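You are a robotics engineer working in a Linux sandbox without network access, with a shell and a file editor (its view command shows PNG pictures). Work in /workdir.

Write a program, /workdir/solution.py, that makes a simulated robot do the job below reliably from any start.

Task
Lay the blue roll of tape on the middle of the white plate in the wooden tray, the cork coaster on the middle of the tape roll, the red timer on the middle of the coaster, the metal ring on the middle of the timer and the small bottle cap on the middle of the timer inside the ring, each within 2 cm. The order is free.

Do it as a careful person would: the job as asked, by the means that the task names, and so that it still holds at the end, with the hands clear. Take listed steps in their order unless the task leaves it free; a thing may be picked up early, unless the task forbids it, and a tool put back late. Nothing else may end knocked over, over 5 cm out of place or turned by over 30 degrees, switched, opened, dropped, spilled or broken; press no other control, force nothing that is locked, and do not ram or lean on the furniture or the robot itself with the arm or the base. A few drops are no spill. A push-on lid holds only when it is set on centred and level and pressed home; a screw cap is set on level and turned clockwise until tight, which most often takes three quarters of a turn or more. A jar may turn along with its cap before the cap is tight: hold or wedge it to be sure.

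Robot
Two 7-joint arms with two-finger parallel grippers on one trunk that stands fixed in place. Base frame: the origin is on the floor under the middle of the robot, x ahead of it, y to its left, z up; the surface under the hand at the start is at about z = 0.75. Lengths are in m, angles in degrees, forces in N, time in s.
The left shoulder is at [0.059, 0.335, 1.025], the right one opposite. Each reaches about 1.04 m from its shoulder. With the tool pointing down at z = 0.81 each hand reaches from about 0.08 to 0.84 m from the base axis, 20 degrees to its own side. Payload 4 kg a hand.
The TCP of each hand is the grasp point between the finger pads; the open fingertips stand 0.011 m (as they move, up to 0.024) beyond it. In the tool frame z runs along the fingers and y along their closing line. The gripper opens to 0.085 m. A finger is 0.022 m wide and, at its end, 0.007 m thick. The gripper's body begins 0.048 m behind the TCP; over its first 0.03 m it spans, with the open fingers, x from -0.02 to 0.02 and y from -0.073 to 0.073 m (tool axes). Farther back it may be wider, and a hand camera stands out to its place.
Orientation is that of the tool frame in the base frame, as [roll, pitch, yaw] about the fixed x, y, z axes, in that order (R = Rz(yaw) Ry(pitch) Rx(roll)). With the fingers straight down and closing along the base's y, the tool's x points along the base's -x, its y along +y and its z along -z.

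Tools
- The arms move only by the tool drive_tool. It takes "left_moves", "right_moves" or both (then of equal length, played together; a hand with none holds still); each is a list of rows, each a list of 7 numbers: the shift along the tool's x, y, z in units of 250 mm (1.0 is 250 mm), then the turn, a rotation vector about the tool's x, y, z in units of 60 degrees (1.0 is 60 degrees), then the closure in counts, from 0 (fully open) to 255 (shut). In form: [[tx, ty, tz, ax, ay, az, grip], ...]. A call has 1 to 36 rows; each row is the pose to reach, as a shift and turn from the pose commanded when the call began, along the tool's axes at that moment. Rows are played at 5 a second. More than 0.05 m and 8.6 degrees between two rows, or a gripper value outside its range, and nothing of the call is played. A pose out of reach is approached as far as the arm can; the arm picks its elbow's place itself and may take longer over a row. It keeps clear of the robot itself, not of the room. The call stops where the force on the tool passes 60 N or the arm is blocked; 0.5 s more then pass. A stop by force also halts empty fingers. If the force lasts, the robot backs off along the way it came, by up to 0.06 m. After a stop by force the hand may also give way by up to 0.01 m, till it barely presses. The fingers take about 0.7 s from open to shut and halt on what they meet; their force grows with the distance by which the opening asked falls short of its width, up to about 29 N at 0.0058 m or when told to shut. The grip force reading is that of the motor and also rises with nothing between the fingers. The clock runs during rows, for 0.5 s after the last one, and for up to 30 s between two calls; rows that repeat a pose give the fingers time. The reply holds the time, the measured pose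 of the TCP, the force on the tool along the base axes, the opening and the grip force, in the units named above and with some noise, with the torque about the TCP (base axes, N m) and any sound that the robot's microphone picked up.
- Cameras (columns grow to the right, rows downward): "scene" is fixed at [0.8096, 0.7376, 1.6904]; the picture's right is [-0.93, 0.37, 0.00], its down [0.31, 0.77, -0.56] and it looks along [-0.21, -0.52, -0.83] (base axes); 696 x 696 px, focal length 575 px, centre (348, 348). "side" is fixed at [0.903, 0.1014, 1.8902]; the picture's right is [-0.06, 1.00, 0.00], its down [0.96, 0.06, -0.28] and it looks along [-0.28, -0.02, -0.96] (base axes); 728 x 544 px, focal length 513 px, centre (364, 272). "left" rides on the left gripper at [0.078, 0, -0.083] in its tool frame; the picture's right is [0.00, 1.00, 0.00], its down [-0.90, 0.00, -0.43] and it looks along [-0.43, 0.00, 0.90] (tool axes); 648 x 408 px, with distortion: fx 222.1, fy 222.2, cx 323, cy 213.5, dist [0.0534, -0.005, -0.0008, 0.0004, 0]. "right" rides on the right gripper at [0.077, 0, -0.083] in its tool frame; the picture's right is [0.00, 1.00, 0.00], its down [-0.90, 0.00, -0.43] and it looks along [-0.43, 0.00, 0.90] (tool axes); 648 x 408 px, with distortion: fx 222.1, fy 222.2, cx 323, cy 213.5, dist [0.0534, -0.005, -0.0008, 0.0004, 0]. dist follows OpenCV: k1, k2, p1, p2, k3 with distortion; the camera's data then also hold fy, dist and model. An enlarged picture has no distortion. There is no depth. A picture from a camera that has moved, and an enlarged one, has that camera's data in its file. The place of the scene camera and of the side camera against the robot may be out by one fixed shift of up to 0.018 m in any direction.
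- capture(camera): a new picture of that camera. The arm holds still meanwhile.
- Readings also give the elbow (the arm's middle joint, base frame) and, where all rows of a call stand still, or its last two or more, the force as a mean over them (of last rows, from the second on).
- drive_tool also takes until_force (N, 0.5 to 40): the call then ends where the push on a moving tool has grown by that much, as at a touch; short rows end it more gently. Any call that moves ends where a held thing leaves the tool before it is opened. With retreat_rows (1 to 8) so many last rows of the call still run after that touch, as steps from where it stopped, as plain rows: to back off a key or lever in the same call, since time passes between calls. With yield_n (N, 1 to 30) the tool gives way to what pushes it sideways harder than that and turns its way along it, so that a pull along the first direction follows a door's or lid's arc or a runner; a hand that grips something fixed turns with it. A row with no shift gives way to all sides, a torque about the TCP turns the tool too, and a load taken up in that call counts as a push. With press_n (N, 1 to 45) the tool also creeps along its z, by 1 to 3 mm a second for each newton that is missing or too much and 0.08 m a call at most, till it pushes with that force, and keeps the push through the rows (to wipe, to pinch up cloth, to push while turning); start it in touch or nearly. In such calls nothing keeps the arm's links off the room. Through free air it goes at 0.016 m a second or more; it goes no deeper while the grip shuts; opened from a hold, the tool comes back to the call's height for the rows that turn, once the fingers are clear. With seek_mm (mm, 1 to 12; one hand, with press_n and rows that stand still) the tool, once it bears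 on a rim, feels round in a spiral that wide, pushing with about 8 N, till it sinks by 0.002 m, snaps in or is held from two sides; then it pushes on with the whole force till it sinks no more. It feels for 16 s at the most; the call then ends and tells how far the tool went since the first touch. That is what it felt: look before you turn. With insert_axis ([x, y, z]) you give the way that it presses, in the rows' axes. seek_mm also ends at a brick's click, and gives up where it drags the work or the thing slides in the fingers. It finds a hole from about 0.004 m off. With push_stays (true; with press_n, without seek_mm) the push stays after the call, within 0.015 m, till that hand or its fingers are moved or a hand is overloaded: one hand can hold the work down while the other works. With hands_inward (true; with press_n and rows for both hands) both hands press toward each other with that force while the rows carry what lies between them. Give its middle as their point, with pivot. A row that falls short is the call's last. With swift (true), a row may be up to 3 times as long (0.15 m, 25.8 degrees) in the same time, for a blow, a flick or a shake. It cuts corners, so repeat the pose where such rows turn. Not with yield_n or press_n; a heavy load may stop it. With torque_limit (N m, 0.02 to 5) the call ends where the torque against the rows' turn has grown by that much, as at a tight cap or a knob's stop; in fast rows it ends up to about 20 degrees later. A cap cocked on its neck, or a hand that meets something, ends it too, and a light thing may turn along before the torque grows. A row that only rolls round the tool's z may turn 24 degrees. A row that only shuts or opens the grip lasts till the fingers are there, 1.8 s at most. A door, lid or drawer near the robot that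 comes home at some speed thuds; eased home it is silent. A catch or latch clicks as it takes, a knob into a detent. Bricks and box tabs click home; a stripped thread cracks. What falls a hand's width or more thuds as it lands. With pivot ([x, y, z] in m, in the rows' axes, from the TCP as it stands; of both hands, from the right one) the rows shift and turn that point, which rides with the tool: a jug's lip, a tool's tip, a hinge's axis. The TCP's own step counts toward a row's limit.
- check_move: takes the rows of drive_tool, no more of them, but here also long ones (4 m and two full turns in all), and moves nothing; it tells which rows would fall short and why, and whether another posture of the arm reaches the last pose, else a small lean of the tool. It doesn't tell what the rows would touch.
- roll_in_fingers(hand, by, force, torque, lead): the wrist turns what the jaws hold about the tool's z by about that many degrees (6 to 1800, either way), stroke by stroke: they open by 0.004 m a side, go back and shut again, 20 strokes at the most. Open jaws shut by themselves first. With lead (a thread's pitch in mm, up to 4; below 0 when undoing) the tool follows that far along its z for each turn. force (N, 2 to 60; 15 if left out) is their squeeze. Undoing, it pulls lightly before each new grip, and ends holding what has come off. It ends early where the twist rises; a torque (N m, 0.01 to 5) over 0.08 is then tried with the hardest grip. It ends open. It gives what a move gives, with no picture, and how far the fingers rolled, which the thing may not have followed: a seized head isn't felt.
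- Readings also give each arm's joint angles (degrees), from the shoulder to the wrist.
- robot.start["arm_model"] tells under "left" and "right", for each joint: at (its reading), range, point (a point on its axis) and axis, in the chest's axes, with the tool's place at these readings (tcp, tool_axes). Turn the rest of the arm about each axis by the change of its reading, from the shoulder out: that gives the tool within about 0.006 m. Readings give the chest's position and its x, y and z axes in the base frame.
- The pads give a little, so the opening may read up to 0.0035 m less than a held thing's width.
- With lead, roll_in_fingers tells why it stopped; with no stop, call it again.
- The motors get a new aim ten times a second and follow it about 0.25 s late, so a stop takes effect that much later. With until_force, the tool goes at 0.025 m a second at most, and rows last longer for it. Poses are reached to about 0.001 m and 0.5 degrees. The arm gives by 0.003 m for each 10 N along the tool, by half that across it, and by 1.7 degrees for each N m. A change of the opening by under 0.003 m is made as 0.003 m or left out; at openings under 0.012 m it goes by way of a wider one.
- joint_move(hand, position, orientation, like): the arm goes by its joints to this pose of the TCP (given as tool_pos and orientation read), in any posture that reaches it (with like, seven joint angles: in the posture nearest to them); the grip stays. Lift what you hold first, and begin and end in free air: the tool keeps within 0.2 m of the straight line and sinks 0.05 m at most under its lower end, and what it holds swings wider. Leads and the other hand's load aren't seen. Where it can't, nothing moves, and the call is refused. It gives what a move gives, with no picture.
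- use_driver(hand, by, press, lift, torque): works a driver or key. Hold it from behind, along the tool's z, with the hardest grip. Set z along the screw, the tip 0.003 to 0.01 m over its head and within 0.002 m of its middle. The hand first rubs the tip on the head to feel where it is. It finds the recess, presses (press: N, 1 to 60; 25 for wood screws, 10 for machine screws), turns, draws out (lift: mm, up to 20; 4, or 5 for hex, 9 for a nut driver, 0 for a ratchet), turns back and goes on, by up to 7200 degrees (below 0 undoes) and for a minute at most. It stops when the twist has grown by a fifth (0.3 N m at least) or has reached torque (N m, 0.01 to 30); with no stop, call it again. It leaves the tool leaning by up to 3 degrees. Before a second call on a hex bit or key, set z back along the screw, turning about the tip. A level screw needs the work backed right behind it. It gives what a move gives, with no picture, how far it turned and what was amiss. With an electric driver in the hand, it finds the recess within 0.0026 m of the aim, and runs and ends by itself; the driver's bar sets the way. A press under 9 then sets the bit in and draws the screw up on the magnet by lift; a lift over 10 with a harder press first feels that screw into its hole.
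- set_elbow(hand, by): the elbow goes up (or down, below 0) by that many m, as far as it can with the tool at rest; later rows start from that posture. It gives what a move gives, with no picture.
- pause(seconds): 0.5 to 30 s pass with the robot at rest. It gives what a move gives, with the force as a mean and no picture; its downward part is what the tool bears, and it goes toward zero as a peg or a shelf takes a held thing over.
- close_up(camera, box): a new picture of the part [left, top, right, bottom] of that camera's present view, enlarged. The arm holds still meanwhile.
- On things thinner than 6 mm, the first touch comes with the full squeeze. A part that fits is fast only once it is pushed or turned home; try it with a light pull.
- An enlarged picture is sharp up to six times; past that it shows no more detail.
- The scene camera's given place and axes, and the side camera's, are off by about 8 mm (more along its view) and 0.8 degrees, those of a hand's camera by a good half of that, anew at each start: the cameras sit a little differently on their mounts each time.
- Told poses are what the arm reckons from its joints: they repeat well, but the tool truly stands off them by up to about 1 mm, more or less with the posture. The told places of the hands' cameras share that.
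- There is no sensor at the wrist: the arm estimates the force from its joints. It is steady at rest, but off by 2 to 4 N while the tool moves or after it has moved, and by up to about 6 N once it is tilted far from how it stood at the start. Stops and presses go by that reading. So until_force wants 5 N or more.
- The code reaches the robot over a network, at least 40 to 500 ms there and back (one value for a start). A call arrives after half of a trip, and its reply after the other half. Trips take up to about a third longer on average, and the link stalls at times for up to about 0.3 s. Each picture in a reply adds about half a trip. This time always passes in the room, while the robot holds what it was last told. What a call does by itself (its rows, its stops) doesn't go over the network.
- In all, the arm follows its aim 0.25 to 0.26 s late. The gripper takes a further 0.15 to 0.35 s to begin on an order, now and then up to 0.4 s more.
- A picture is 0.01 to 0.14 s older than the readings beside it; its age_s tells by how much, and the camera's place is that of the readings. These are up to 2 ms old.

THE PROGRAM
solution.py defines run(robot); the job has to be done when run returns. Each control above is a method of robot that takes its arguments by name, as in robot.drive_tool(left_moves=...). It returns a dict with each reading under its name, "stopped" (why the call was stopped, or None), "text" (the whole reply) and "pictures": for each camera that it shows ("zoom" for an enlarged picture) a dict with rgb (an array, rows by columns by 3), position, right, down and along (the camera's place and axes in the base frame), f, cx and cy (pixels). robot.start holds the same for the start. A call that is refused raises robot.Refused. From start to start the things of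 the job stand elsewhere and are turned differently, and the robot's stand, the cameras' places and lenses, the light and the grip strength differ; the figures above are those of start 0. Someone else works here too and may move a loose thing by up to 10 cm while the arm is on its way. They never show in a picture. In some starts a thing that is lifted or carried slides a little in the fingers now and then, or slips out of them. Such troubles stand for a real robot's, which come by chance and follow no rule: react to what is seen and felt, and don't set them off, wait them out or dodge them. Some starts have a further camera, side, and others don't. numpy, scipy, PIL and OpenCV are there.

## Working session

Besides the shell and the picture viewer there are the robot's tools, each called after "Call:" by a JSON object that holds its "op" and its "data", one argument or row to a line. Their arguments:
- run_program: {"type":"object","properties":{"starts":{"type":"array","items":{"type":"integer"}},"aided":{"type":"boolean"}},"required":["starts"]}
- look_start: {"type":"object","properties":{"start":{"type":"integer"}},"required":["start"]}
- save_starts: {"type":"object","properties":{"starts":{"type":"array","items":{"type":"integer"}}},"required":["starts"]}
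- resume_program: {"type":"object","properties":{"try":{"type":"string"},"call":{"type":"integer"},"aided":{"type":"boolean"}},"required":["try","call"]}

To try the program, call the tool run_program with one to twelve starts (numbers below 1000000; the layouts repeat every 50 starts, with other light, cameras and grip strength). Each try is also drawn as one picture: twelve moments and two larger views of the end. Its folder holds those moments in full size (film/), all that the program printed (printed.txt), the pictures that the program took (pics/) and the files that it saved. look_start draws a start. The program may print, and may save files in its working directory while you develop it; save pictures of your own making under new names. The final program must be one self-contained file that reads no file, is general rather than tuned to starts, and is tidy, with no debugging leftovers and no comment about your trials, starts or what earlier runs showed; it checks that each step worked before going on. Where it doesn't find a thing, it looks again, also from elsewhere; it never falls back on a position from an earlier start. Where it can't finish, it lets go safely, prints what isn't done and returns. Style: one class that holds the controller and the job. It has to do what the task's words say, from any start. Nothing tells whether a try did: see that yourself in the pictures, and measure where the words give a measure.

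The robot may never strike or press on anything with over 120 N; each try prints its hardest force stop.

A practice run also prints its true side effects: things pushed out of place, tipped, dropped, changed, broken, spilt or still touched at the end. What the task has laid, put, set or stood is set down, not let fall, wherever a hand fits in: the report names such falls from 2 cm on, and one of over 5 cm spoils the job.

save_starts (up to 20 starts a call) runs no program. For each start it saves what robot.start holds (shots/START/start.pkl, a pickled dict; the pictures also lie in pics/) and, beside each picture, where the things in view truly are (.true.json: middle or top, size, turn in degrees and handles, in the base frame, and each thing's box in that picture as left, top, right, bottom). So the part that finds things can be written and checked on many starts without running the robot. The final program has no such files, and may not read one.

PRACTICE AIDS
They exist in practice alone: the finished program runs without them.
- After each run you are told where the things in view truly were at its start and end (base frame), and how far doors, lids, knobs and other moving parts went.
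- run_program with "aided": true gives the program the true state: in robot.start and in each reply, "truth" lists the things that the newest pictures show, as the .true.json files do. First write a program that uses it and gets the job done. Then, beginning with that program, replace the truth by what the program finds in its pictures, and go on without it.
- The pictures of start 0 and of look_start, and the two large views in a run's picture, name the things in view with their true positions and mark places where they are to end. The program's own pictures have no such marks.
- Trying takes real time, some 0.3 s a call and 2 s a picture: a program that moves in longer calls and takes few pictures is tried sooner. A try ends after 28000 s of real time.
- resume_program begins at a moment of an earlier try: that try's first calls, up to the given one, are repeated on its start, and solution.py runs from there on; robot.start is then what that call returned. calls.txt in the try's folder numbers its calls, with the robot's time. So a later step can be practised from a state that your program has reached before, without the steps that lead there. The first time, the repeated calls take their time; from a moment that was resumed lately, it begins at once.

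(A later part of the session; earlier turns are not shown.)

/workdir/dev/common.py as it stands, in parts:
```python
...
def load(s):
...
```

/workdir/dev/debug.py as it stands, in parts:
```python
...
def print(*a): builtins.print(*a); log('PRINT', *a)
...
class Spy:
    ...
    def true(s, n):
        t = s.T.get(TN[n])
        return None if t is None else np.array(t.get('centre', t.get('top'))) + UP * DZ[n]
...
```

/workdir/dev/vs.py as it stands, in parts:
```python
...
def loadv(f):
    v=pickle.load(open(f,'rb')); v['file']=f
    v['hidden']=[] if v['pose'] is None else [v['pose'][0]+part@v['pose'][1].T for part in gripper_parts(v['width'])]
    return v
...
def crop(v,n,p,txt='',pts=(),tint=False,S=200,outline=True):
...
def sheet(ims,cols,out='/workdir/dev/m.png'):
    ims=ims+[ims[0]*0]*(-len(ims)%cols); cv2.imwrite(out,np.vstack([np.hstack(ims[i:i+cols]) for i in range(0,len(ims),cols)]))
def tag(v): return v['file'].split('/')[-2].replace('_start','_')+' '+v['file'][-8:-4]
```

```bash
cd /workdir; cat dev/debug.py; cat dev/mk.sh; cat dev/ed.py; cat dev/vs.py
```

```text
# ======================================================== development only
import pickle, traceback, time, builtins
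np.set_printoptions(precision=4, suppress=True, linewidth=200)
LOG = open('log.txt', 'w')
def log(*a): builtins.print(*a, file=LOG, flush=True)
def print(*a): builtins.print(*a); log('PRINT', *a)
TN = {'tape': 'masking tape', 'coaster': 'coaster', 'timer': 'kitchen timer', 'cap': 'lid', 'ring': 'napkin ring', 'plate': 'side plate_top'}
DZ = {'tape': -.0125, 'coaster': -.003, 'timer': -.017, 'cap': -.0065, 'ring': -.014, 'plate': -.006}
class Spy:
    def __init__(s, r): s._r = r; s.start = r.start; s.Refused = r.Refused; s.T = {}; s.n = 0; s.take(r.start)
    def take(s, rep):
        for x in rep.get('truth') or []:
            k = x['name'] + ('_top' if 'top' in x else '')
            if k in TN.values() or k in ('dial', 'wooden tray_top'): s.T[k] = x
        return rep
    def true(s, n):
        t = s.T.get(TN[n])
        return None if t is None else np.array(t.get('centre', t.get('top'))) + UP * DZ[n]
    def __getattr__(s, k):
        def f(**kw):
            s.n += 1; rep = s.take(getattr(s._r, k)(**kw))
            if k == 'check_move' and 'every row is in reach' not in rep['text']: log('   CHECK', rep['text'][:400], list(rep))
            elif k not in ('capture', 'check_move'):
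                extra = [l for l in rep['text'].splitlines() if not l.startswith(('left_', 'right_', 'clock', 'chest', 'stopped')) and 'joints allow' not in l]
                hs = [h for h in SIDES if h + '_moves' in kw or kw.get('hand') == h]
                who = [f.name for f in traceback.extract_stack()[-5:-1] if f.name not in ('move', 'f', 'g')][-2:]
                log(f"  #{s.n} {rep['clock']:.0f}", '/'.join(who), *[f"{h[0]} {rep[h+'_tool_pos']} J{[round(a) for a in rep[h+'_joint angles']]} F{rep[h+'_ft_force']} w{rep[h+'_grip_width']}" for h in hs], (rep['stopped'] or '')[:120], extra or '')
            return rep
        return f
class Dev(Stacker):
    CHEAT = False
    nview = 0
    def view(s, camera):
        v = super().view(camera); s.nview += 1; v['id'] = s.nview
        v['who'] = '/'.join(f.name for f in traceback.extract_stack()[-4:-1] if f.name[0] != '<' and f.name != 'g')
        d = {k: x for k, x in v.items() if k != 'tints'}
        d.update(camera=camera, T={n: s.robot.true(n) for n in TN}, tilt={n: s.robot.T.get(TN[n], {}).get('tilt') for n in TN}, at=dict(s.at), held=s.held and s.held.name, stack=list(s.stack),
                 pose=s.pose(camera) if camera in SIDES else None, width=s.reading.get(camera + '_grip_width'))
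        if s.held and s.robot.true(s.held.name) is not None:
            h = next(iter(s.held.hands)); ax = s.pose(h)[1]; hd = np.degrees(np.arctan2(ax[0, 1], -ax[1, 1]))
            log('   HELD', s.held.name, ((s.robot.true(s.held.name) - s.held_at(hd)) @ (stance(hd, 0) * [1, -1, -1]) * 1e3).round(1), 'tilt', d['tilt'][s.held.name])
        pickle.dump(d, open(f'v{s.nview:03d}.pkl', 'wb'))
        return v
    def measure(s, view, name, near, span, sure=0.45):
        got = super().measure(view, name, near, span, sure)
        score, spot = scan(view, THINGS[name], near, span); spot, share, grown, _ = fit(view, THINGS[name], spot)
        t = s.robot.true(name); e = None if t is None else (spot - t) * 1e3
        if ('note' not in ''.join(f.name for f in traceback.extract_stack()[-4:])) or (got is not None and (t is None or apart(got, t) > .005)):
            log(f"     v{view['id']} {view['who']} {name} {'ok' if got is not None else 'NO'} sc {score:.2f} sh {share:.2f} gr {grown*1e3:.1f}", spot.round(4) if e is None else 'err %.1f %.1f %.1f' % tuple(e), 'tilt', s.robot.T.get(TN[name], {}).get('tilt'))
        if s.CHEAT and t is not None and np.max(span) < .13 and name != 'plate':
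            ok = np.all(np.abs(t - near)[:2] < span + .003) and abs(t[2] - near[2]) < .012
            if ok != (got is not None) or (ok and apart(got, t) > .004):
                if ok and apart(t, view['position']) > .15 and got is None: return None
                log('     CHEAT', name, ok); return at_height(t, near[2]) if ok else None
        return got
    def calibrate(s, hand):
        super().calibrate(hand); t = s.robot.true('plate')
        log('CAL', hand, s.mount[hand][:3] * 1e3, np.degrees(s.mount[hand][3:]), None if t is None else (s.at['plate'] - t) * 1e3)
    def survey(s):
        super().survey(); log('SURVEY', s.at, 'tray', s.tray[0], np.degrees(np.arctan2(s.tray[1][1, 0], s.tray[1][0, 0])))
    def pick(s, grip, goal):
        log('PICK', grip.name, grip.hands, grip.lean, round(grip.pick), round(grip.place), s.at[grip.name], goal); return super().pick(grip, goal)
    def lower(s, spot, heading):
        e = super().lower(spot, heading); log('   early', e); return e
    def drift(s, heading):
        d = super().drift(heading); log('   drift', d * 1e3); return d
    def inspect(s):
        super().inspect(); log('STACK', s.stack, [round(float(apart(s.at[n], s.seat(n))) * 1e3, 1) for n in s.stack[1:]], 'cpu %.0f' % time.process_time())
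def run(robot):
    s = Dev(Spy(robot))
    try: s.work()
    except Exception: log(traceback.format_exc()); raise
#!/bin/bash
# mk.sh [extra lines]  -> solution.py with development wrapper
cd /workdir; cat dev/main.py dev/debug.py > solution.py; for x in "$@"; do if [ -f "$x" ]; then cat "$x"; else echo "$x"; fi >> solution.py; done; python3 -c "import ast;ast.parse(open('solution.py').read())"
class Ed:
    def __init__(s,f='main.py'): s.f=f; s.t=open(f).read()
    def rep(s,a,b,n=1):
        assert s.t.count(a)>=1 and (n==0 or s.t.count(a)==n),(s.t.count(a),a[:80]); s.t=s.t.replace(a,b)
    def between(s,a,b,new):
        i=s.t.index(a); j=s.t.index(b,i+1); s.t=s.t[:i]+new+s.t[j:]
    def save(s): open(s.f,'w').write(s.t)
import pickle,glob,sys,importlib
import main; from main import *
np.set_printoptions(precision=1,suppress=True,linewidth=170)
def loadv(f):
    v=pickle.load(open(f,'rb')); v['file']=f
    v['hidden']=[] if v['pose'] is None else [v['pose'][0]+part@v['pose'][1].T for part in gripper_parts(v['width'])]
    return v
def views(pat):
    for f in sorted(glob.glob(f'/workdir/runs/{pat}/v*.pkl')): yield loadv(f)
def crop(v,n,p,txt='',pts=(),tint=False,S=200,outline=True):
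    th=THINGS[n]; c=np.array(project(v,p+UP*th.height*.7)); rad=th.radius*1.7*v['f']/np.linalg.norm(p+UP*th.height*.7-v['position'])
    s=S/2/rad; A=np.array([[s,0,S/2-s*c[0]],[0,s,S/2-s*c[1]]])
    src=(255*(v['rgb'][:,:,::-1]/255.)**.7).astype('u1')
    if tint:
        t=tinted(v,th.tint,p[2]+th.outline[0][1])['image']; t0=t[int(max(c[1]-rad,0)):int(c[1]+rad),int(max(c[0]-rad,0)):int(c[0]+rad)]
        src=cv2.cvtColor(np.nan_to_num(np.clip((t-np.nanmin(t0))/(np.nanmax(t0)-np.nanmin(t0)),0,1)*215+40).astype('u1'),cv2.COLOR_GRAY2BGR)
    im=cv2.warpAffine(src,A,(S,S),flags=cv2.INTER_CUBIC)
    def dots(P,col):
        if len(P):
            for u,w in zip(*project(v,P)): cv2.circle(im,(int(round(s*u+A[0,2])),int(round(s*w+A[1,2]))),0,col,1)
    if outline and not tint:
        for r,h in th.outline: dots(p+rays(40)*r+UP*h,(0,255,0))
    dots(pts,(0,255,255) if not tint else (0,0,255))
    for i,l in enumerate(txt.split('\n')): cv2.putText(im,l,(2,12+13*i),0,.4,(255,255,0),1)
    return im
def sheet(ims,cols,out='/workdir/dev/m.png'):
    ims=ims+[ims[0]*0]*(-len(ims)%cols); cv2.imwrite(out,np.vstack([np.hstack(ims[i:i+cols]) for i in range(0,len(ims),cols)]))
def tag(v): return v['file'].split('/')[-2].replace('_start','_')+' '+v['file'][-8:-4]
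```

```bash
cd /workdir; for s in 13 24 37; do echo "=== $s"; grep -n "PICK tape" -A22 runs/010_start$s/log.txt | cut -c1-260 | head -75; done
```

```text
=== 13
44:PICK tape {'left': 1} 30 -4 -22 [0.5925 0.3014 0.75  ] [ 0.7286 -0.1623  0.765 ]
45-  #45 97 rise/shift r [0.6761, -0.1752, 0.9504] J[10, 38, -8, 72, 6, 55, -4] F[-0.9, -2.0, -0.2] w0.0853  
46-  #46 101 travel/rest r [0.3988, -0.5187, 1.0302] J[-28, 12, 1, 96, 0, 72, 30] F[-0.7, 0.2, -1.9] w0.0853  
47-  #47 104 hover/travel l [0.5878, 0.3488, 0.9498] J[16, 20, 28, 113, -38, 24, 42] F[0.0, -0.6, 1.1] w0.0397  
48-  #48 106 hover/travel l [0.5878, 0.3493, 0.8804] J[2, 26, 9, 117, -52, 11, 58] F[0.5, -1.3, 0.1] w0.0397  
49-     v17 pick/hover/has_moved tape ok sc 0.99 sh 1.00 gr 0.7 err 1.2 0.7 0.5 tilt 0
50-  #51 107 pick/pick l [0.5887, 0.3497, 0.8803] J[2, 27, 9, 117, -52, 11, 58] F[0.9, -2.4, 0.0] w0.0397  
51-  #52 112 pick/pick l [0.5886, 0.3488, 0.7804] J[-24, 44, -28, 120, -49, -17, 64] F[1.7, -1.2, 0.7] w0.0397  
52-     v18 pick/pick/has_moved tape ok sc 0.99 sh 0.94 gr 0.1 err 0.9 0.8 0.5 tilt 0
53-  #54 114 pick/set_jaws l [0.5893, 0.3494, 0.7805] J[-25, 45, -28, 120, -48, -18, 63] F[0.3, -2.2, -0.3] w0.0184  
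54-  #55 115 bring/carry l [0.59, 0.3489, 0.8548] J[-4, 30, 0, 118, -60, 5, 67] F[-0.3, -1.7, -2.7] w0.0057 stopped in row 6 (left hand): the held thing left the tool; the commanded pose is now the measured one 
55-PRINT Setback: the tape is not in the fingers
56-  #56 117 release/set_jaws l [0.5901, 0.3489, 0.8548] J[-4, 30, 0, 118, -60, 5, 67] F[-0.9, -1.8, -2.5] w0.0397  
57-  #57 119 rise/shift l [0.5895, 0.3495, 0.9501] J[19, 20, 30, 112, -39, 25, 43] F[0.6, -0.9, -0.9] w0.0397  
58-  #58 123 look_at/travel l [0.676, -0.1229, 0.9501] J[45, 56, 31, 40, -29, 68, 11] F[1.1, -1.1, 0.2] w0.0853  
59-  #59 124 look_at/travel l [0.6761, -0.1229, 0.9246] J[46, 57, 30, 44, -29, 64, 12] F[1.8, -2.1, -0.1] w0.0853  
60-     v19 inspect/inspect/look_at plate ok sc 1.00 sh 1.00 gr -0.3 err 0.5 1.0 0.0 tilt None
61-     v19 inspect/inspect/look_at tape NO sc 0.00 sh 0.11 gr 0.1 err 160.0 -489.9 15.5 tilt 0
62-STACK ['plate'] [] cpu 2
63-  #61 126 rise/shift l [0.6757, -0.1233, 0.95] J[45, 56, 30, 40, -28, 68, 11] F[0.3, -0.5, -1.5] w0.0853  
64-  #62 132 leads/rest l [0.4008, 0.5204, 1.0301] J[11, 16, 53, 97, -13, 74, 44] F[0.5, -0.5, 0.1] w0.0853  
65-  #64 135 look_at/travel l [0.5366, 0.3067, 1.0292] J[37, 16, 45, 96, -16, 58, 16] F[1.0, 0.7, -0.6] w0.0853  
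66:PICK tape {'left': 1} 30 -33 -22 [0.5968 0.3033 0.75  ] [ 0.7286 -0.1623  0.765 ]
67-  #66 137 hover/travel l [0.6168, 0.3473, 0.9497] J[-8, 26, 9, 100, -42, 41, 77] F[0.5, -2.5, 0.0] w0.0397  
68-  #67 139 hover/travel l [0.6165, 0.3469, 0.8797] J[-12, 33, 2, 105, -50, 31, 88] F[0.5, -2.4, 1.6] w0.0397  
69-     v22 pick/hover/has_moved tape ok sc 0.99 sh 1.00 gr 0.6 err 1.4 -0.2 0.5 tilt 0
70-  #70 140 pick/pick l [0.6171, 0.3458, 0.8808] J[-12, 32, 3, 105, -49, 31, 88] F[0.6, -2.2, 0.3] w0.0397  
71-  #71 145 pick/pick l [0.6171, 0.3467, 0.7804] J[-22, 45, -12, 108, -63, 15, 108] F[-1.3, -1.5, 0.5] w0.0397  
72-     v23 pick/pick/has_moved tape NO sc 0.09 sh 0.07 gr -0.1 err 30.4 -91.5 0.5 tilt 0
73-  #73 147 pick/set_jaws l [0.6172, 0.3467, 0.7806] J[-22, 45, -12, 108, -63, 15, 108] F[-1.4, -1.4, 0.5] w0.0057  
74-PRINT Setback: the tape is not in the fingers
75-  #74 149 release/set_jaws l [0.6172, 0.3466, 0.7806] J[-22, 45, -12, 108, -63, 15, 108] F[-1.3, -1.5, 0.4] w0.0397  
76-  #75 151 rise/shift l [0.6167, 0.3465, 0.9503] J[-7, 26, 9, 100, -42, 40, 77] F[0.2, -2.5, -1.4] w0.0397  
77-  #76 156 look_at/travel l [0.6757, -0.124, 0.9491] J[44, 56, 24, 40, -23, 67, 9] F[0.1, -0.5, -0.5] w0.0848  
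78-  #77 157 look_at/travel l [0.6758, -0.1224, 0.9242] J[44, 56, 23, 44, -23, 63, 10] F[0.3, -0.7, 1.4] w0.0848  
79-     v24 inspect/inspect/look_at plate ok sc 1.00 sh 1.00 gr -0.2 err 0.6 0.9 0.0 tilt None
80-     v24 inspect/inspect/look_at tape NO sc 0.00 sh 0.12 gr 0.1 err 182.8 -584.8 15.5 tilt 0
81-STACK ['plate'] [] cpu 3
82-  #79 158 rise/shift l [0.6759, -0.1229, 0.9505] J[43, 56, 23, 40, -22, 67, 9] F[1.3, -1.6, -1.1] w0.0848  
83-  #80 165 leads/rest l [0.4013, 0.5205, 1.0314] J[7, 15, 46, 96, -11, 73, 42] F[1.5, -2.0, 1.4] w0.0848  
84-  #82 167 look_at/travel l [0.5159, 0.3926, 1.0304] J[24, 13, 41, 99, -12, 56, 13] F[1.5, -1.0, 0.4] w0.0848  
85:PICK tape {'left': 1} 30 7 -22 [0.5744 0.399  0.75  ] [ 0.7286 -0.1623  0.765 ]
86-  #84 169 hover/travel l [0.5618, 0.4451, 0.9502] J[8, 18, 29, 115, -38, 24, 43] F[-0.6, -2.0, -0.9] w0.0397  
87-  #85 170 hover/travel l [0.5607, 0.4448, 0.8809] J[-10, 25, 8, 120, -56, 9, 62] F[0.1, -0.2, -0.5] w0.0397  
88-     v27 pick/hover/has_moved tape ok sc 0.99 sh 1.00 gr 0.8 err 1.6 1.2 0.5 tilt 0
89-  #88 172 pick/pick l [0.5628, 0.4449, 0.8804] J[-10, 25, 8, 120, -56, 10, 62] F[-0.3, 0.1, 0.2] w0.0397  
90-  #89 177 pick/pick l [0.5629, 0.4451, 0.7801] J[-38, 45, -32, 122, -49, -20, 65] F[0.4, -1.7, -0.3] w0.0397  
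91-     v28 pick/pick/has_moved tape ok sc 0.99 sh 0.96 gr 0.2 err 1.1 1.1 0.5 tilt 0
92-  #91 179 pick/set_jaws l [0.563, 0.4451, 0.7804] J[-38, 45, -32, 122, -49, -20, 65] F[0.4, -1.7, -0.7] w0.0205  
93-  #92 181 bring/carry l [0.5634, 0.4447, 0.8647] J[-13, 27, 4, 120, -66, 6, 73] F[0.4, -2.2, -0.3] w0.0205  
94-  #93 189 bring/carry l [0.6737, -0.0899, 0.8633] J[59, 56, 44, 72, -47, 37, 14] F[-0.7, -1.8, -1.5] w0.0205  
95-   HELD tape [-1.9  0.7  0.5] tilt 0
96-     v29 transfer/see_top/locate plate ok sc 0.90 sh 0.85 gr -0.1 err 0.6 1.0 0.0 tilt None
97-  #95 190 bring/carry l [0.674, -0.0897, 0.8856] J[59, 54, 45, 70, -45, 40, 13] F[-0.1, -2.9, -2.0] w0.0205  
98-  #96 192 bring/carry l [0.7404, -0.1133, 0.8637] J[51, 64, 45, 50, -44, 48, 6] F[0.3, -2.7, 0.0] w0.0205  
99-  #97 194 set_down/carry l [0.7411, -0.1135, 0.8155] J[51, 68, 45, 52, -48, 44, 9] F[1.1, -1.2, 0.2] w0.0205  
100-   HELD tape [-1.8  0.3  0.3] tilt 1
101-     v30 drift/drift/locate tape ok sc 0.99 sh 0.98 gr -0.3 err 0.9 0.9 -0.3 tilt 1
102-   drift [-0.7491  1.7959  0.    ]
103-  #99 196 set_down/carry l [0.7421, -0.1152, 0.8151] J[51, 68, 45, 52, -48, 44, 8] F[0.5, -1.6, 1.0] w0.0205  
104-  #100 202 lower/carry l [0.7422, -0.1155, 0.7958] J[51, 70, 44, 52, -48, 42, 9] F[0.2, -1.9, 2.0] w0.0205 stopped in row 30 (left hand): the force on the tool changed by as much as was asked; the commanded pose now lies on the 
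105-   early 0.000515390309173358
106-  #101 204 release/set_jaws l [0.7422, -0.1156, 0.796] J[51, 70, 44, 52, -48, 42, 9] F[0.6, -2.3, 1.0] w0.0405  
107-  #102 206 rise/shift l [0.7429, -0.1147, 0.9503] J[50, 61, 49, 41, -42, 59, 2] F[0.6, -1.2, -1.0] w0.0405  
=== 24
44:PICK tape {'left': 1} 25 -62 -24 [0.4236 0.2211 0.75  ] [ 0.6806 -0.1604  0.765 ]
45-  #45 101 rise/shift r [0.6288, -0.1751, 0.9502] J[5, 34, -17, 82, 13, 51, -9] F[1.2, -1.0, -0.8] w0.0851  
46-  #46 105 travel/rest r [0.4007, -0.5208, 1.0291] J[-36, 13, -8, 95, 2, 72, 28] F[0.1, 1.0, 0.0] w0.0851  
47-  #47 108 hover/travel l [0.4624, 0.248, 0.9504] J[-19, 15, -16, 116, -28, 43, 86] F[1.1, 0.7, -1.9] w0.0399  
48-  #48 110 hover/travel l [0.4616, 0.2475, 0.8803] J[-20, 24, -19, 122, -32, 30, 93] F[0.5, -0.6, -0.2] w0.0399  
49-     v17 pick/hover/has_moved tape ok sc 0.95 sh 0.96 gr 0.5 err 1.0 -0.8 0.5 tilt 0
50-  #51 112 pick/pick l [0.4629, 0.2478, 0.8805] J[-20, 24, -19, 121, -32, 30, 93] F[0.1, 0.1, -0.4] w0.0399  
51-  #52 117 pick/pick l [0.4626, 0.2487, 0.7807] J[-26, 41, -28, 125, -36, 10, 104] F[-0.4, -0.8, 0.2] w0.0399  
52-     v18 pick/pick/has_moved tape ok sc 0.99 sh 0.96 gr -0.0 err 1.1 -1.2 0.5 tilt 0
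53-  #54 119 pick/set_jaws l [0.4626, 0.2488, 0.7808] J[-26, 41, -28, 125, -36, 10, 104] F[-0.7, -0.9, 0.5] w0.0198  
54-  #55 121 bring/carry l [0.4625, 0.2494, 0.8642] J[-22, 26, -21, 122, -32, 26, 94] F[0.0, 0.0, -2.7] w0.0198  
55-  #56 124 bring/carry l [0.5415, 0.0905, 0.8648] J[21, 31, 1, 110, -32, 20, 52] F[0.8, -0.7, -0.9] w0.0061 stopped in row 12 (left hand): the held thing left the tool; the commanded pose is now the measured one 
56-PRINT Setback: the tape is not in the fingers
57-  #57 126 release/set_jaws l [0.5414, 0.0908, 0.8647] J[21, 31, 1, 110, -32, 20, 52] F[0.5, -0.2, -0.9] w0.0399  
58-  #58 128 rise/shift l [0.5414, 0.0907, 0.9503] J[27, 22, 8, 104, -24, 34, 42] F[0.8, -0.7, -1.9] w0.0399  
59-  #59 131 look_at/travel l [0.6388, -0.1269, 0.9496] J[44, 55, 19, 40, -17, 72, 7] F[0.1, 0.4, -1.2] w0.0851  
60-  #60 132 look_at/travel l [0.6382, -0.1266, 0.9288] J[44, 55, 18, 43, -17, 69, 7] F[0.2, -0.6, -0.4] w0.0851  
61-     v19 inspect/inspect/look_at plate ok sc 1.00 sh 1.00 gr -0.2 err 0.3 -0.6 0.0 tilt None
62-     v19 inspect/inspect/look_at tape NO sc 0.00 sh 0.00 gr 0.0 err 179.6 -236.4 -12.5 tilt 32
63-STACK ['plate'] [] cpu 2
64-  #62 133 rise/shift l [0.6388, -0.1271, 0.9502] J[44, 55, 18, 39, -17, 72, 7] F[-2.0, -1.0, -0.9] w0.0851  
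65-  #63 140 leads/rest l [0.4023, 0.521, 1.0301] J[3, 14, 42, 96, -10, 73, 40] F[-0.1, -1.1, -0.7] w0.0851  
66-  #65 144 look_at/travel l [0.4625, 0.1236, 1.0301] J[41, 11, 18, 100, -6, 55, 7] F[-0.2, -0.4, -0.4] w0.0851  
--
136:PICK tape {'left': 1} 25 -28 -24 [0.5109 0.096  0.75  ] [ 0.6806 -0.1604  0.765 ]
137-  #169 349 travel/rest r [0.4001, -0.5196, 1.0294] J[-160, -30, -100, 94, -30, 82, 64] F[-0.4, -0.4, -0.2] w0.0851  
138-  #170 354 hover/travel l [0.527, 0.14, 0.9495] J[147, -53, 87, 112, 75, 64, -55] F[-0.4, 1.4, 0.0] w0.0395  
139-  #171 355 hover/travel l [0.5271, 0.1403, 0.8791] J[150, -58, 95, 118, 86, 59, -64] F[-0.7, -0.9, -0.1] w0.0395  
140-     v68 pick/hover/has_moved tape NO sc 0.54 sh 0.45 gr 3.0 err -2.1 -3.3 -27.5 tilt 32
141-     v68 pick/hover/has_moved tape NO sc 0.71 sh 0.41 gr -0.7 err -1.6 -14.5 -27.5 tilt 32
142-  #173 357 rise/shift l [0.5275, 0.1411, 0.95] J[146, -53, 87, 112, 75, 64, -55] F[-1.3, 1.0, -0.6] w0.0395  
143-  #174 361 leads/rest l [0.4002, 0.5201, 1.0298] J[100, -54, 72, 97, 51, 101, -26] F[-0.2, -0.8, 0.4] w0.0395  
144-  #176 366 look_at/travel l [0.4631, 0.1237, 1.0292] J[149, -42, 82, 102, 53, 77, -47] F[-0.9, -0.5, -0.4] w0.0851  
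145-  #178 370 leads/rest l [0.3998, 0.5199, 1.0297] J[100, -54, 71, 97, 51, 100, -26] F[-0.3, -1.3, -0.4] w0.0851  
146-  #180 374 look_at/travel l [0.4259, 0.138, 1.0291] J[143, -39, 77, 107, 49, 74, -48] F[0.9, -1.0, -0.3] w0.0851  
147-  #182 378 look_at/travel l [0.3521, 0.4767, 1.0293] J[84, -48, 56, 119, 51, 86, -64] F[-0.6, -0.8, 0.8] w0.0851  
148-  #184 382 look_at/travel l [0.6482, 0.4873, 1.0286] J[130, -56, 90, 70, 67, 89, -37] F[-1.5, -0.7, 0.3] w0.0851  
149-  #186 386 look_at/travel l [0.6482, 0.1831, 1.0292] J[158, -56, 90, 71, 66, 89, -37] F[-1.2, 0.3, -2.2] w0.0851  
150-  #188 389 look_at/travel l [0.3514, 0.1941, 1.0291] J[131, -44, 56, 120, 48, 81, -60] F[-0.7, 0.0, -0.2] w0.0851  
151-  #190 393 travel/rest l [0.4003, 0.52, 1.0296] J[100, -55, 70, 97, 52, 102, -27] F[-2.0, 0.1, 0.1] w0.0851  
152-  #191 396 look_at/travel r [0.3518, -0.1939, 1.0296] J[-77, -34, -60, 117, -42, 74, 55] F[0.2, -1.9, -0.1] w0.0851  
153-  #193 400 look_at/travel r [0.6485, -0.184, 1.0301] J[-135, -49, -101, 68, -57, 85, 36] F[1.1, -1.5, -0.3] w0.0851  
154-  #195 403 look_at/travel r [0.6477, -0.4868, 1.0305] J[-164, -50, -99, 67, -59, 86, 36] F[-0.2, -0.4, -1.0] w0.0851  
155-  #197 407 look_at/travel r [0.3513, -0.4748, 1.0293] J[-128, -34, -60, 117, -41, 73, 53] F[1.1, -1.3, 0.1] w0.0851  
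156-PRINT Setback: the tape was not found
157-  #199 411 look_at/travel r [0.6291, -0.1753, 0.9499] J[-130, -55, -98, 81, -64, 77, 45] F[-1.1, -1.7, -0.6] w0.0851  
158-  #200 412 look_at/travel r [0.6288, -0.1754, 0.9301] J[-129, -56, -99, 83, -66, 75, 46] F[-0.9, -1.9, 1.3] w0.0851  
--
194:PICK tape {'left': 1} 25 -58 -24 [0.5109 0.0967 0.75  ] [ 0.6806 -0.1604  0.765 ]
195-  #251 514 travel/rest r [0.4005, -0.5204, 1.0304] J[-159, -45, -79, 94, -44, 95, 80] F[1.0, 0.3, -0.7] w0.0851  
196-  #252 518 hover/travel l [0.5477, 0.1269, 0.9491] J[146, -68, 78, 102, 72, 72, -16] F[0.0, 0.0, 0.1] w0.0399  
197-  #253 520 hover/travel l [0.5478, 0.127, 0.8806] J[147, -73, 84, 108, 80, 67, -19] F[0.3, -0.3, 0.0] w0.0399  
198-     v104 pick/hover/has_moved tape NO sc 0.57 sh 0.39 gr -0.6 err 1.3 1.4 -27.5 tilt 32
199-     v104 pick/hover/has_moved tape NO sc 0.73 sh 0.42 gr -1.8 err -1.8 -10.9 -27.5 tilt 32
200-  #255 522 rise/shift l [0.5477, 0.1267, 0.9498] J[147, -68, 78, 102, 72, 73, -15] F[-0.4, 0.1, -1.3] w0.0399  
201-  #256 526 leads/rest l [0.4, 0.5205, 1.0292] J[100, -55, 71, 97, 52, 102, -27] F[-0.7, -0.4, 1.4] w0.0399  
202-  #258 530 look_at/travel l [0.4628, 0.123, 1.0296] J[150, -43, 81, 101, 54, 78, -48] F[0.5, -0.4, -0.1] w0.0851  
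203-  #260 535 leads/rest l [0.4002, 0.5204, 1.0295] J[100, -55, 71, 97, 52, 101, -27] F[-0.8, 0.1, -1.0] w0.0851  
204-  #262 539 look_at/travel l [0.4244, 0.1372, 1.0291] J[144, -40, 76, 108, 50, 75, -49] F[-0.8, 0.0, 0.9] w0.0851  
205-  #264 543 look_at/travel l [0.3521, 0.4769, 1.0293] J[85, -49, 55, 119, 52, 87, -64] F[-0.1, 0.2, 0.5] w0.0851  
206-  #266 546 look_at/travel l [0.6486, 0.4861, 1.0297] J[130, -57, 88, 70, 68, 90, -37] F[-0.6, -0.6, -0.4] w0.0851  
207-  #268 550 look_at/travel l [0.6485, 0.1834, 1.03] J[158, -56, 89, 71, 67, 90, -37] F[-0.4, -0.1, -1.1] w0.0851  
208-  #270 554 look_at/travel l [0.3515, 0.1945, 1.0288] J[132, -45, 56, 120, 49, 82, -61] F[0.5, -0.1, -0.2] w0.0851  
209-  #272 557 travel/rest l [0.4007, 0.5207, 1.0293] J[100, -55, 71, 97, 52, 101, -27] F[-1.4, -1.2, 0.8] w0.0851  
210-  #273 561 look_at/travel r [0.3518, -0.1934, 1.0302] J[-96, -55, -48, 117, -54, 100, 76] F[0.3, -1.1, -0.2] w0.0851  
211-  #275 564 look_at/travel r [0.6483, -0.1831, 1.0294] J[-135, -62, -77, 68, -77, 100, 42] F[-0.1, -0.7, 0.1] w0.0851  
212-  #277 568 look_at/travel r [0.6471, -0.4863, 1.0293] J[-164, -60, -79, 68, -76, 99, 41] F[0.1, 0.3, 0.9] w0.0851  
213-  #279 571 look_at/travel r [0.3518, -0.4762, 1.0296] J[-144, -51, -52, 117, -52, 94, 72] F[0.9, -1.5, -1.4] w0.0851  
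214-PRINT Setback: the tape was not found
215-  #281 576 look_at/travel r [0.6293, -0.175, 0.9495] J[-130, -70, -75, 81, -83, 98, 49] F[-0.3, -1.6, -1.1] w0.0851  
216-  #282 577 look_at/travel r [0.6288, -0.1752, 0.9292] J[-130, -72, -75, 83, -85, 97, 50] F[-0.1, 0.2, 1.2] w0.0851  
=== 37
43:PICK tape {'left': 1} 20 26 -7 [0.6002 0.5941 0.75  ] [0.7733 0.0521 0.765 ]
44-  #44 89 rise/shift r [0.7154, 0.0206, 0.9504] J[27, 51, -1, 48, 1, 61, 0] F[0.8, -0.7, -0.9] w0.0853  
45-  #45 95 travel/rest r [0.3987, -0.5199, 1.0286] J[-20, 12, 12, 97, -3, 71, 33] F[0.9, 0.0, 0.9] w0.0853  
46-  #46 97 hover/travel l [0.575, 0.6348, 0.9491] J[-22, 31, 16, 87, -16, 44, 18] F[1.5, 0.8, 1.3] w0.04  
47-  #47 99 hover/travel l [0.5747, 0.6347, 0.8801] J[-24, 36, 13, 93, -18, 33, 21] F[0.6, 0.4, -0.8] w0.04  
48-     v17 pick/hover/has_moved tape ok sc 0.99 sh 1.00 gr 0.7 err 2.9 1.8 0.5 tilt 0
49-  #50 100 pick/pick l [0.5761, 0.6351, 0.8806] J[-24, 36, 13, 92, -18, 34, 21] F[0.6, 0.6, 1.1] w0.04  
50-  #51 105 pick/pick l [0.576, 0.6348, 0.7801] J[-28, 46, 7, 96, -21, 19, 25] F[1.4, 1.4, 0.0] w0.04  
51-     v18 pick/pick/has_moved tape ok sc 0.99 sh 0.99 gr 0.1 err 2.7 2.0 0.5 tilt 0
52-  #53 107 pick/set_jaws l [0.5761, 0.6349, 0.7806] J[-28, 46, 7, 96, -21, 20, 25] F[1.1, 0.9, 0.7] w0.0191  
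53-  #54 109 bring/carry l [0.576, 0.6348, 0.8651] J[-24, 37, 12, 93, -18, 31, 21] F[0.0, 0.1, -0.3] w0.0191  
54-  #55 114 bring/carry l [0.6587, 0.2974, 0.8643] J[15, 38, 16, 94, -13, 30, 1] F[-0.1, 0.2, 1.0] w0.0061 stopped in row 21 (left hand): the held thing left the tool; the commanded pose is now the measured one 
55-PRINT Setback: the tape is not in the fingers
56-  #56 116 release/set_jaws l [0.6586, 0.2976, 0.8643] J[15, 38, 16, 94, -13, 30, 1] F[0.0, 0.2, 0.8] w0.04  
57-  #57 118 rise/shift l [0.6591, 0.2981, 0.9506] J[17, 31, 19, 87, -10, 43, -1] F[0.5, 0.5, 1.3] w0.0403  
58-  #58 120 look_at/travel l [0.7233, 0.0719, 0.95] J[24, 50, 9, 49, -8, 67, 4] F[0.7, 1.1, -0.1] w0.0853  
59-  #59 121 look_at/travel l [0.7227, 0.0723, 0.9298] J[24, 50, 9, 52, -8, 64, 4] F[1.5, 1.6, 1.0] w0.0853  
60-     v19 inspect/inspect/look_at plate ok sc 1.00 sh 1.00 gr -0.1 err 1.7 1.0 0.0 tilt None
61-     v19 inspect/inspect/look_at tape NO sc 0.00 sh 0.00 gr 0.0 err 31.3 -351.9 -14.5 tilt 35
62-STACK ['plate'] [] cpu 2
63-  #61 123 rise/shift l [0.723, 0.0721, 0.9501] J[24, 50, 9, 49, -8, 67, 4] F[1.4, -0.2, 0.0] w0.0853  
64-  #62 128 leads/rest l [0.4008, 0.5207, 1.0299] J[-11, 12, 23, 96, -5, 72, 35] F[1.1, -0.2, 0.6] w0.0853  
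65-  #64 131 look_at/travel l [0.5745, 0.334, 1.029] J[11, 19, 16, 89, -7, 58, 7] F[1.3, 1.0, 0.4] w0.0853  
```

View /workdir/runs/010_start24/film.png

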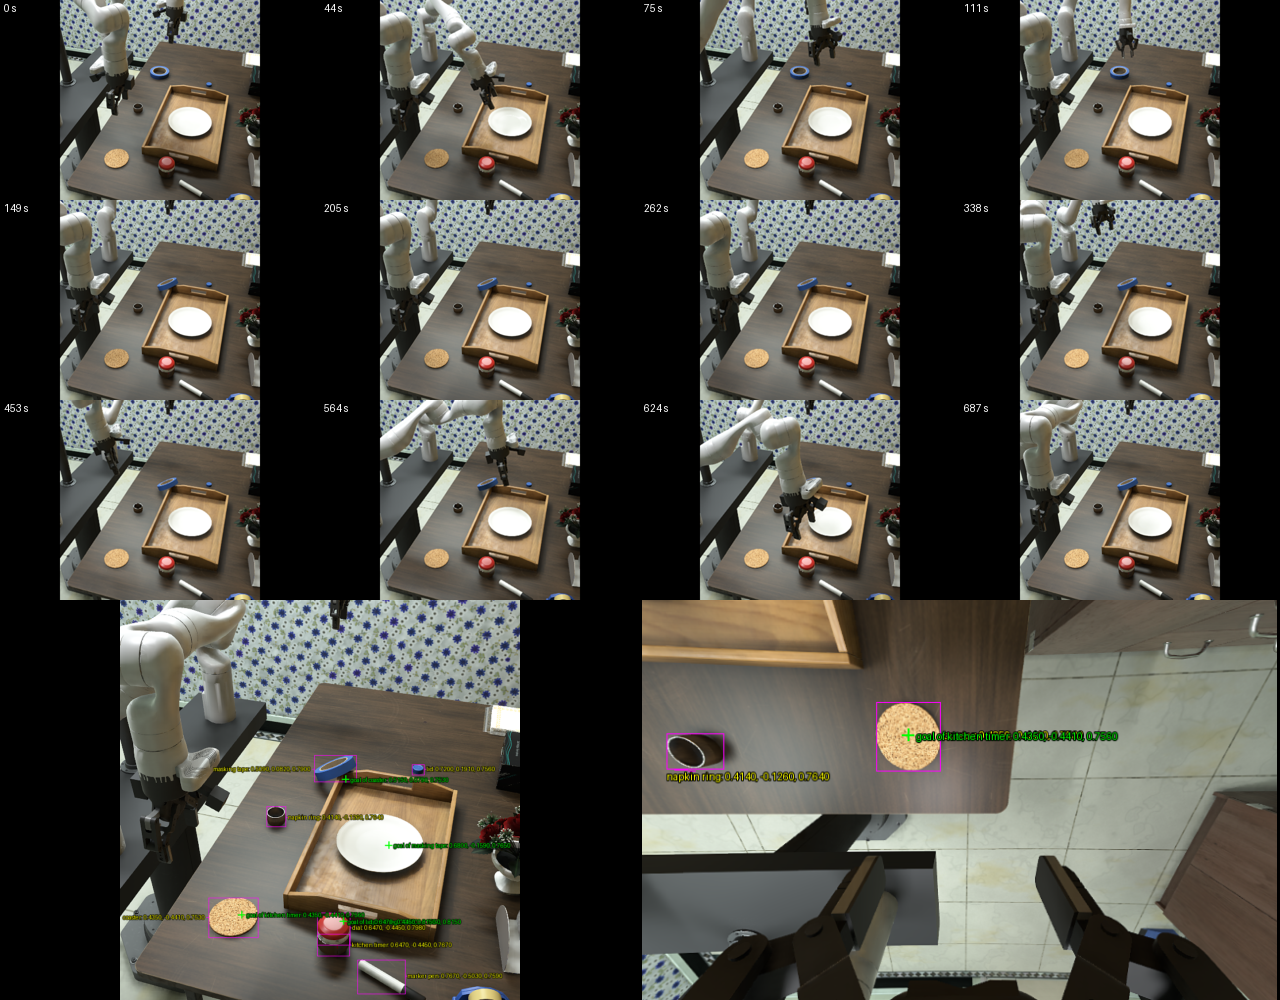

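```bash
cd /workdir; grep -n "PICK ring" -A22 runs/010_start13/log.txt | cut -c1-200 | head -40; echo; grep -h "HELD" runs/0{08,09,10}_start*/log.txt | awk '{gsub(/[\[\]]/," "); if ($3*$3+$4*$4+$5*$5>16 || $7>3) print}' | head -30; grep -c "left the tool" runs/0{08,09,10}_start*/log.txt; for s in 32 8; do grep -h "PICK\|PRINT" runs/010_start$s/log.txt | cut -c1-100; done; python3 - <<'E'
import json,glob
f=sorted(glob.glob('shots/0/pics/*.true.json'))[0]
d=json.load(open(f)); print(json.dumps(d)[:1500])
E
```

```text
205:PICK ring {'left': 0} 35 -71 -36 [0.4717 0.1383 0.75  ] [ 0.7355 -0.158   0.8585]
206-  #178 340 hover/travel l [0.4682, 0.1443, 0.9501] J[29, 19, 34, 118, -61, 53, 115] F[3.7, -2.7, 0.6] w0.0705  
207-  #179 342 hover/travel l [0.469, 0.1449, 0.878] J[26, 29, 31, 123, -75, 50, 132] F[1.1, -3.4, 1.8] w0.0699  
208-     v51 pick/hover/has_moved ring ok sc 0.93 sh 1.00 gr -0.2 err -0.1 0.1 0.0 tilt 0
209-  #182 343 pick/pick l [0.4675, 0.1446, 0.8785] J[26, 28, 31, 123, -75, 49, 132] F[1.6, -0.7, 1.1] w0.0705  
210-  #183 348 pick/pick l [0.4675, 0.1447, 0.779] J[22, 44, 26, 126, -96, 49, 156] F[0.8, -2.5, -0.9] w0.0699  
211-     v52 pick/pick/has_moved ring ok sc 0.91 sh 1.00 gr -0.2 err 0.2 0.0 0.0 tilt 0
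212-  #185 350 pick/set_jaws l [0.4675, 0.1449, 0.7788] J[22, 44, 26, 126, -96, 49, 156] F[0.8, -2.5, -0.8] w0.0459  
213-  #186 352 bring/carry l [0.4676, 0.1451, 0.8628] J[24, 31, 29, 124, -78, 49, 136] F[1.2, -2.6, -1.4] w0.0459  
214-  #187 354 bring/carry l [0.5528, 0.0375, 0.887] J[41, 34, 30, 109, -78, 37, 102] F[0.0, -1.6, 1.2] w0.034 stopped in row 10 (left hand): the held thing left the tool; the commanded pose is now th
215-PRINT Setback: the ring is not in the fingers
216-  #188 356 release/set_jaws l [0.5527, 0.0372, 0.8873] J[41, 34, 30, 109, -78, 36, 102] F[0.0, -1.8, 0.6] w0.0699  
217-  #189 358 rise/shift l [0.5533, 0.0375, 0.9506] J[44, 28, 34, 105, -64, 41, 87] F[-0.9, -2.4, -1.5] w0.0705  
218-  #190 360 look_at/travel l [0.6737, -0.114, 1.014] J[52, 52, 50, 45, -45, 70, 18] F[-1.0, -0.5, -1.3] w0.0853  
219-     v53 inspect/inspect/look_at plate ok sc 1.00 sh 1.00 gr 0.0 err 0.3 0.8 0.0 tilt None
220-     v53 inspect/inspect/look_at ring NO sc 0.35 sh 0.51 gr 0.4 err 252.1 -164.1 108.5 tilt 180
221-     v53 inspect/inspect/look_at cap ok sc 0.97 sh 1.00 gr -0.1 err 0.2 0.5 0.0 tilt 0
222-STACK ['plate', 'tape', 'coaster', 'timer', 'cap'] [0.6, 2.6, 5.1, 1.8] cpu 6
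223-  #192 367 leads/rest l [0.3999, 0.5201, 1.0291] J[22, 21, 71, 97, -21, 76, 53] F[1.5, -1.3, -0.1] w0.0853  
224-  #194 372 look_at/travel l [0.4258, 0.0381, 1.0291] J[82, 18, 58, 98, -22, 59, 21] F[0.8, -0.3, -0.9] w0.0853  
225:PICK ring {'right': 0} 30 39 14 [0.4731 0.0057 0.75  ] [ 0.7355 -0.1583  0.8585]
226-  #196 377 travel/rest l [0.4002, 0.52, 1.0298] J[22, 22, 72, 97, -21, 76, 54] F[0.5, -2.4, 0.3] w0.0853  
227-  #197 382 hover/travel r [0.4674, 0.003, 0.9499] J[-104, -27, -125, 111, -56, 33, 53] F[-1.4, -1.9, 2.8] w0.0699  
228-  #198 384 hover/travel r [0.4679, 0.0024, 0.8788] J[-115, -32, -139, 117, -77, 23, 74] F[-1.1, 0.4, 0.4] w0.0699  
229-     v56 pick/hover/has_moved ring ok sc 0.93 sh 1.00 gr 0.1 err -1.5 -1.9 0.0 tilt 180
230-  #201 385 pick/pick r [0.4664, -0.0005, 0.8784] J[-115, -31, -139, 118, -78, 23, 75] F[-1.4, 0.6, -0.2] w0.0699  
231-  #202 389 pick/pick r [0.4667, -0.0011, 0.7791] J[-116, -47, -139, 121, -116, 30, 109] F[-0.6, -2.4, 2.3] w0.0699  
232-     v57 pick/pick/has_moved ring ok sc 0.90 sh 1.00 gr 0.2 err -1.5 -1.7 0.0 tilt 180
233-  #204 391 pick/set_jaws r [0.4667, -0.0012, 0.7792] J[-116, -47, -139, 121, -116, 30, 109] F[-0.7, -2.5, 2.6] w0.0443  
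234-  #205 393 bring/carry r [0.467, -0.0009, 0.8631] J[-119, -32, -145, 118, -81, 20, 79] F[-1.5, 0.1, 0.0] w0.0443  
235-  #206 398 bring/carry r [0.6617, -0.1776, 0.9228] J[-136, -40, -128, 96, -62, 39, 52] F[-1.0, -1.2, 1.2] w0.0443  
236-   HELD ring [2.6 0.4 0. ] tilt 180
237-     v58 transfer/see_top/locate cap ok sc 0.99 sh 1.00 gr 0.1 err -2.1 -1.6 0.0 tilt 0
238-  #208 399 bring/carry r [0.6616, -0.1779, 0.9452] J[-135, -39, -125, 94, -59, 42, 48] F[-2.0, -1.0, 0.6] w0.0443  
239-  #209 400 bring/carry r [0.7284, -0.1605, 0.9218] J[-141, -48, -128, 81, -60, 46, 44] F[-0.7, -1.3, 0.6] w0.0443  
240-  #210 402 set_down/carry r [0.7275, -0.1611, 0.9076] J[-141, -49, -128, 82, -62, 44, 45] F[-1.3, -1.1, 1.1] w0.0443  
241-   HELD ring [ 2.7 -0.  -0.8] tilt 180
242-     v59 drift/drift/locate ring ok sc 0.55 sh 0.83 gr -0.3 err -1.4 -1.4 0.8 tilt 180
243-   drift [ 1.2672 -0.7817  0.    ]
244-  #212 403 set_down/carry r [0.7273, -0.1597, 0.9079] J[-141, -49, -128, 82, -62, 44, 45] F[-1.2, -0.9, 1.1] w0.0443  

   HELD tape  -3.9  2.1  0.3  tilt 0
   HELD tape  -3.4  2.5 -0.7  tilt 0
   HELD coaster  0.3 0.1 0.1  tilt 5
   HELD coaster  0.3 0.1 0.1  tilt 5
   HELD coaster   0.2 -0.8 -0.1  tilt 6
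   HELD coaster   0.   0.2 -0.1  tilt 6
   HELD ring  2.6 0.4 0.   tilt 180
   HELD ring   2.7 -0.  -0.8  tilt 180
   HELD tape  -3.3  3.1  1.2  tilt 0
   HELD tape   0.6  1.1 -1.9  tilt 5
   HELD tape   0.3  0.4 -1.8  tilt 5
runs/008_start1/log.txt:0
runs/008_start14/log.txt:0
runs/008_start17/log.txt:1
runs/008_start2/log.txt:0
runs/008_start5/log.txt:0
runs/008_start9/log.txt:0
runs/009_start17/log.txt:0
runs/009_start21/log.txt:0
runs/009_start22/log.txt:0
runs/009_start9/log.txt:0
runs/010_start1/log.txt:0
runs/010_start13/log.txt:2
runs/010_start14/log.txt:0
runs/010_start24/log.txt:1
runs/010_start32/log.txt:0
runs/010_start37/log.txt:1
runs/010_start6/log.txt:0
runs/010_start8/log.txt:0
PICK tape {'left': 1} 35 -3 -36 [0.8127 0.297  0.75  ] [ 0.7307 -0.1607  0.765 ]
PICK coaster {'left': 1, 'right': -1} 40 3 -1 [ 0.4798 -0.424   0.75  ] [ 0.7318 -0.1608  0.79  ]
PICK timer {'right': 0} 10 -17 15 [ 0.6711 -0.5254  0.75  ] [ 0.7331 -0.1601  0.796 ]
PICK cap {'left': 0} 35 -11 -36 [0.7735 0.1942 0.75  ] [ 0.7317 -0.159   0.8585]
PICK ring {'right': 0} 30 49 14 [0.3824 0.0385 0.75  ] [ 0.7322 -0.1617  0.8585]
PRINT The stack is complete.
PICK tape {'left': 1} 20 18 -28 [0.4812 0.4755 0.75  ] [ 0.7306 -0.0196  0.765 ]
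PICK coaster {'left': 1, 'right': -1} 10 9 -1 [ 0.4621 -0.3557  0.75  ] [ 0.7296 -0.019   0.79  ]
PICK coaster {'left': 1, 'right': -1} 25 1 -1 [ 0.5409 -0.3625  0.75  ] [ 0.7298 -0.019   0.79  ]
PICK timer {'right': 0} 15 -71 25 [ 0.3968 -0.498   0.75  ] [ 0.7297 -0.0189  0.796 ]
PICK cap {'right': 0} 30 -107 25 [ 0.2617 -0.7017  0.75  ] [ 0.7266 -0.0202  0.8585]
PICK cap {'left': 0} 30 0 -28 [0.7701 0.3293 0.75  ] [ 0.7266 -0.0202  0.8585]
PICK ring {'left': 0} 30 -89 -28 [0.3758 0.2581 0.75  ] [ 0.7271 -0.0209  0.8585]
PRINT The stack is complete.
{"time_s": 0.0, "things": [{"name": "masking tape", "centre": [0.757, 0.574, 0.762], "size": [0.112, 0.112, 0.025], "yaw": 57.0, "tilt": 0, "foot_top_z": [0.75, 0.775], "box": [504, 259, 589, 317]}, {"name": "side plate", "top": [0.73, 0.066, 0.765], "size": [0.117, 0.117], "yaw": -90.0}, {"name": "coaster", "centre": [0.422, -0.179, 0.753], "size": [0.1, 0.1, 0.006], "yaw": 39.0, "tilt": 0, "foot_top_z": [0.75, 0.756], "box": [-4, 30, 99, 127]}, {"name": "kitchen timer", "centre": [0.734, -0.399, 0.767], "size": [0.062, 0.062, 0.034], "yaw": -3.0, "tilt": 0, "foot_top_z": [0.75, 0.784], "box": [-29, 264, 36, 304]}, {"name": "coaster", "top": [0.422, -0.179, 0.756], "size": [0.08, 0.08], "yaw": 39.0}, {"name": "napkin ring", "centre": [0.486, 0.202, 0.764], "size": [0.046, 0.046, 0.028], "yaw": 31.0, "tilt": 0, "foot_top_z": [0.75, 0.778], "box": [333, 122, 366, 159]}, {"name": "dial", "centre": [0.734, -0.399, 0.798], "moves": "turns", "axis": [0.0, 0.0, -1.0], "pivot": [0.734, -0.399, 0.789], "now": 0.0, "shut_open": [0.0, 355.0], "box": [-32, 276, 13, 315]}, {"name": "lid", "centre": [0.77, 0.416, 0.756], "size": [0.032, 0.032, 0.013], "yaw": -90.0, "tilt": 0, "foot_top_z": [0.75, 0.763]}, {"name": "side plate", "centre":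 [0.73, 0.066, 0.769], "size": [0.2, 0.197, 0.02], "yaw": -90.0, "tilt": 0, "foot_top_z": [0.759, 0.779], "box": [218, 234, 324, 322]}, {"name": "wooden tray", "centre": [0.73, 0.066, 0.781], "size": [0.46, 0.31, 0.062], "yaw": -90.0, "tilt": 0, "foot_top_
```

```bash
cd /workdir/dev; python3 - <<'E'
from vs import *
ims=[]
for r,ks in (('010_start24',(21,68,104)),('010_start37',(21,23,19))):
    for k in ks:
        v=loadv(f'../runs/{r}/v{k:03d}.pkl')
        if v['T']['tape'] is None or v['pose'] is None: print('skip',r,k); continue
        ims.append(crop(v,'tape',v['T']['tape'],tag(v),S=330,outline=False))
sheet(ims,3)
E
```

```text
(no output)
```

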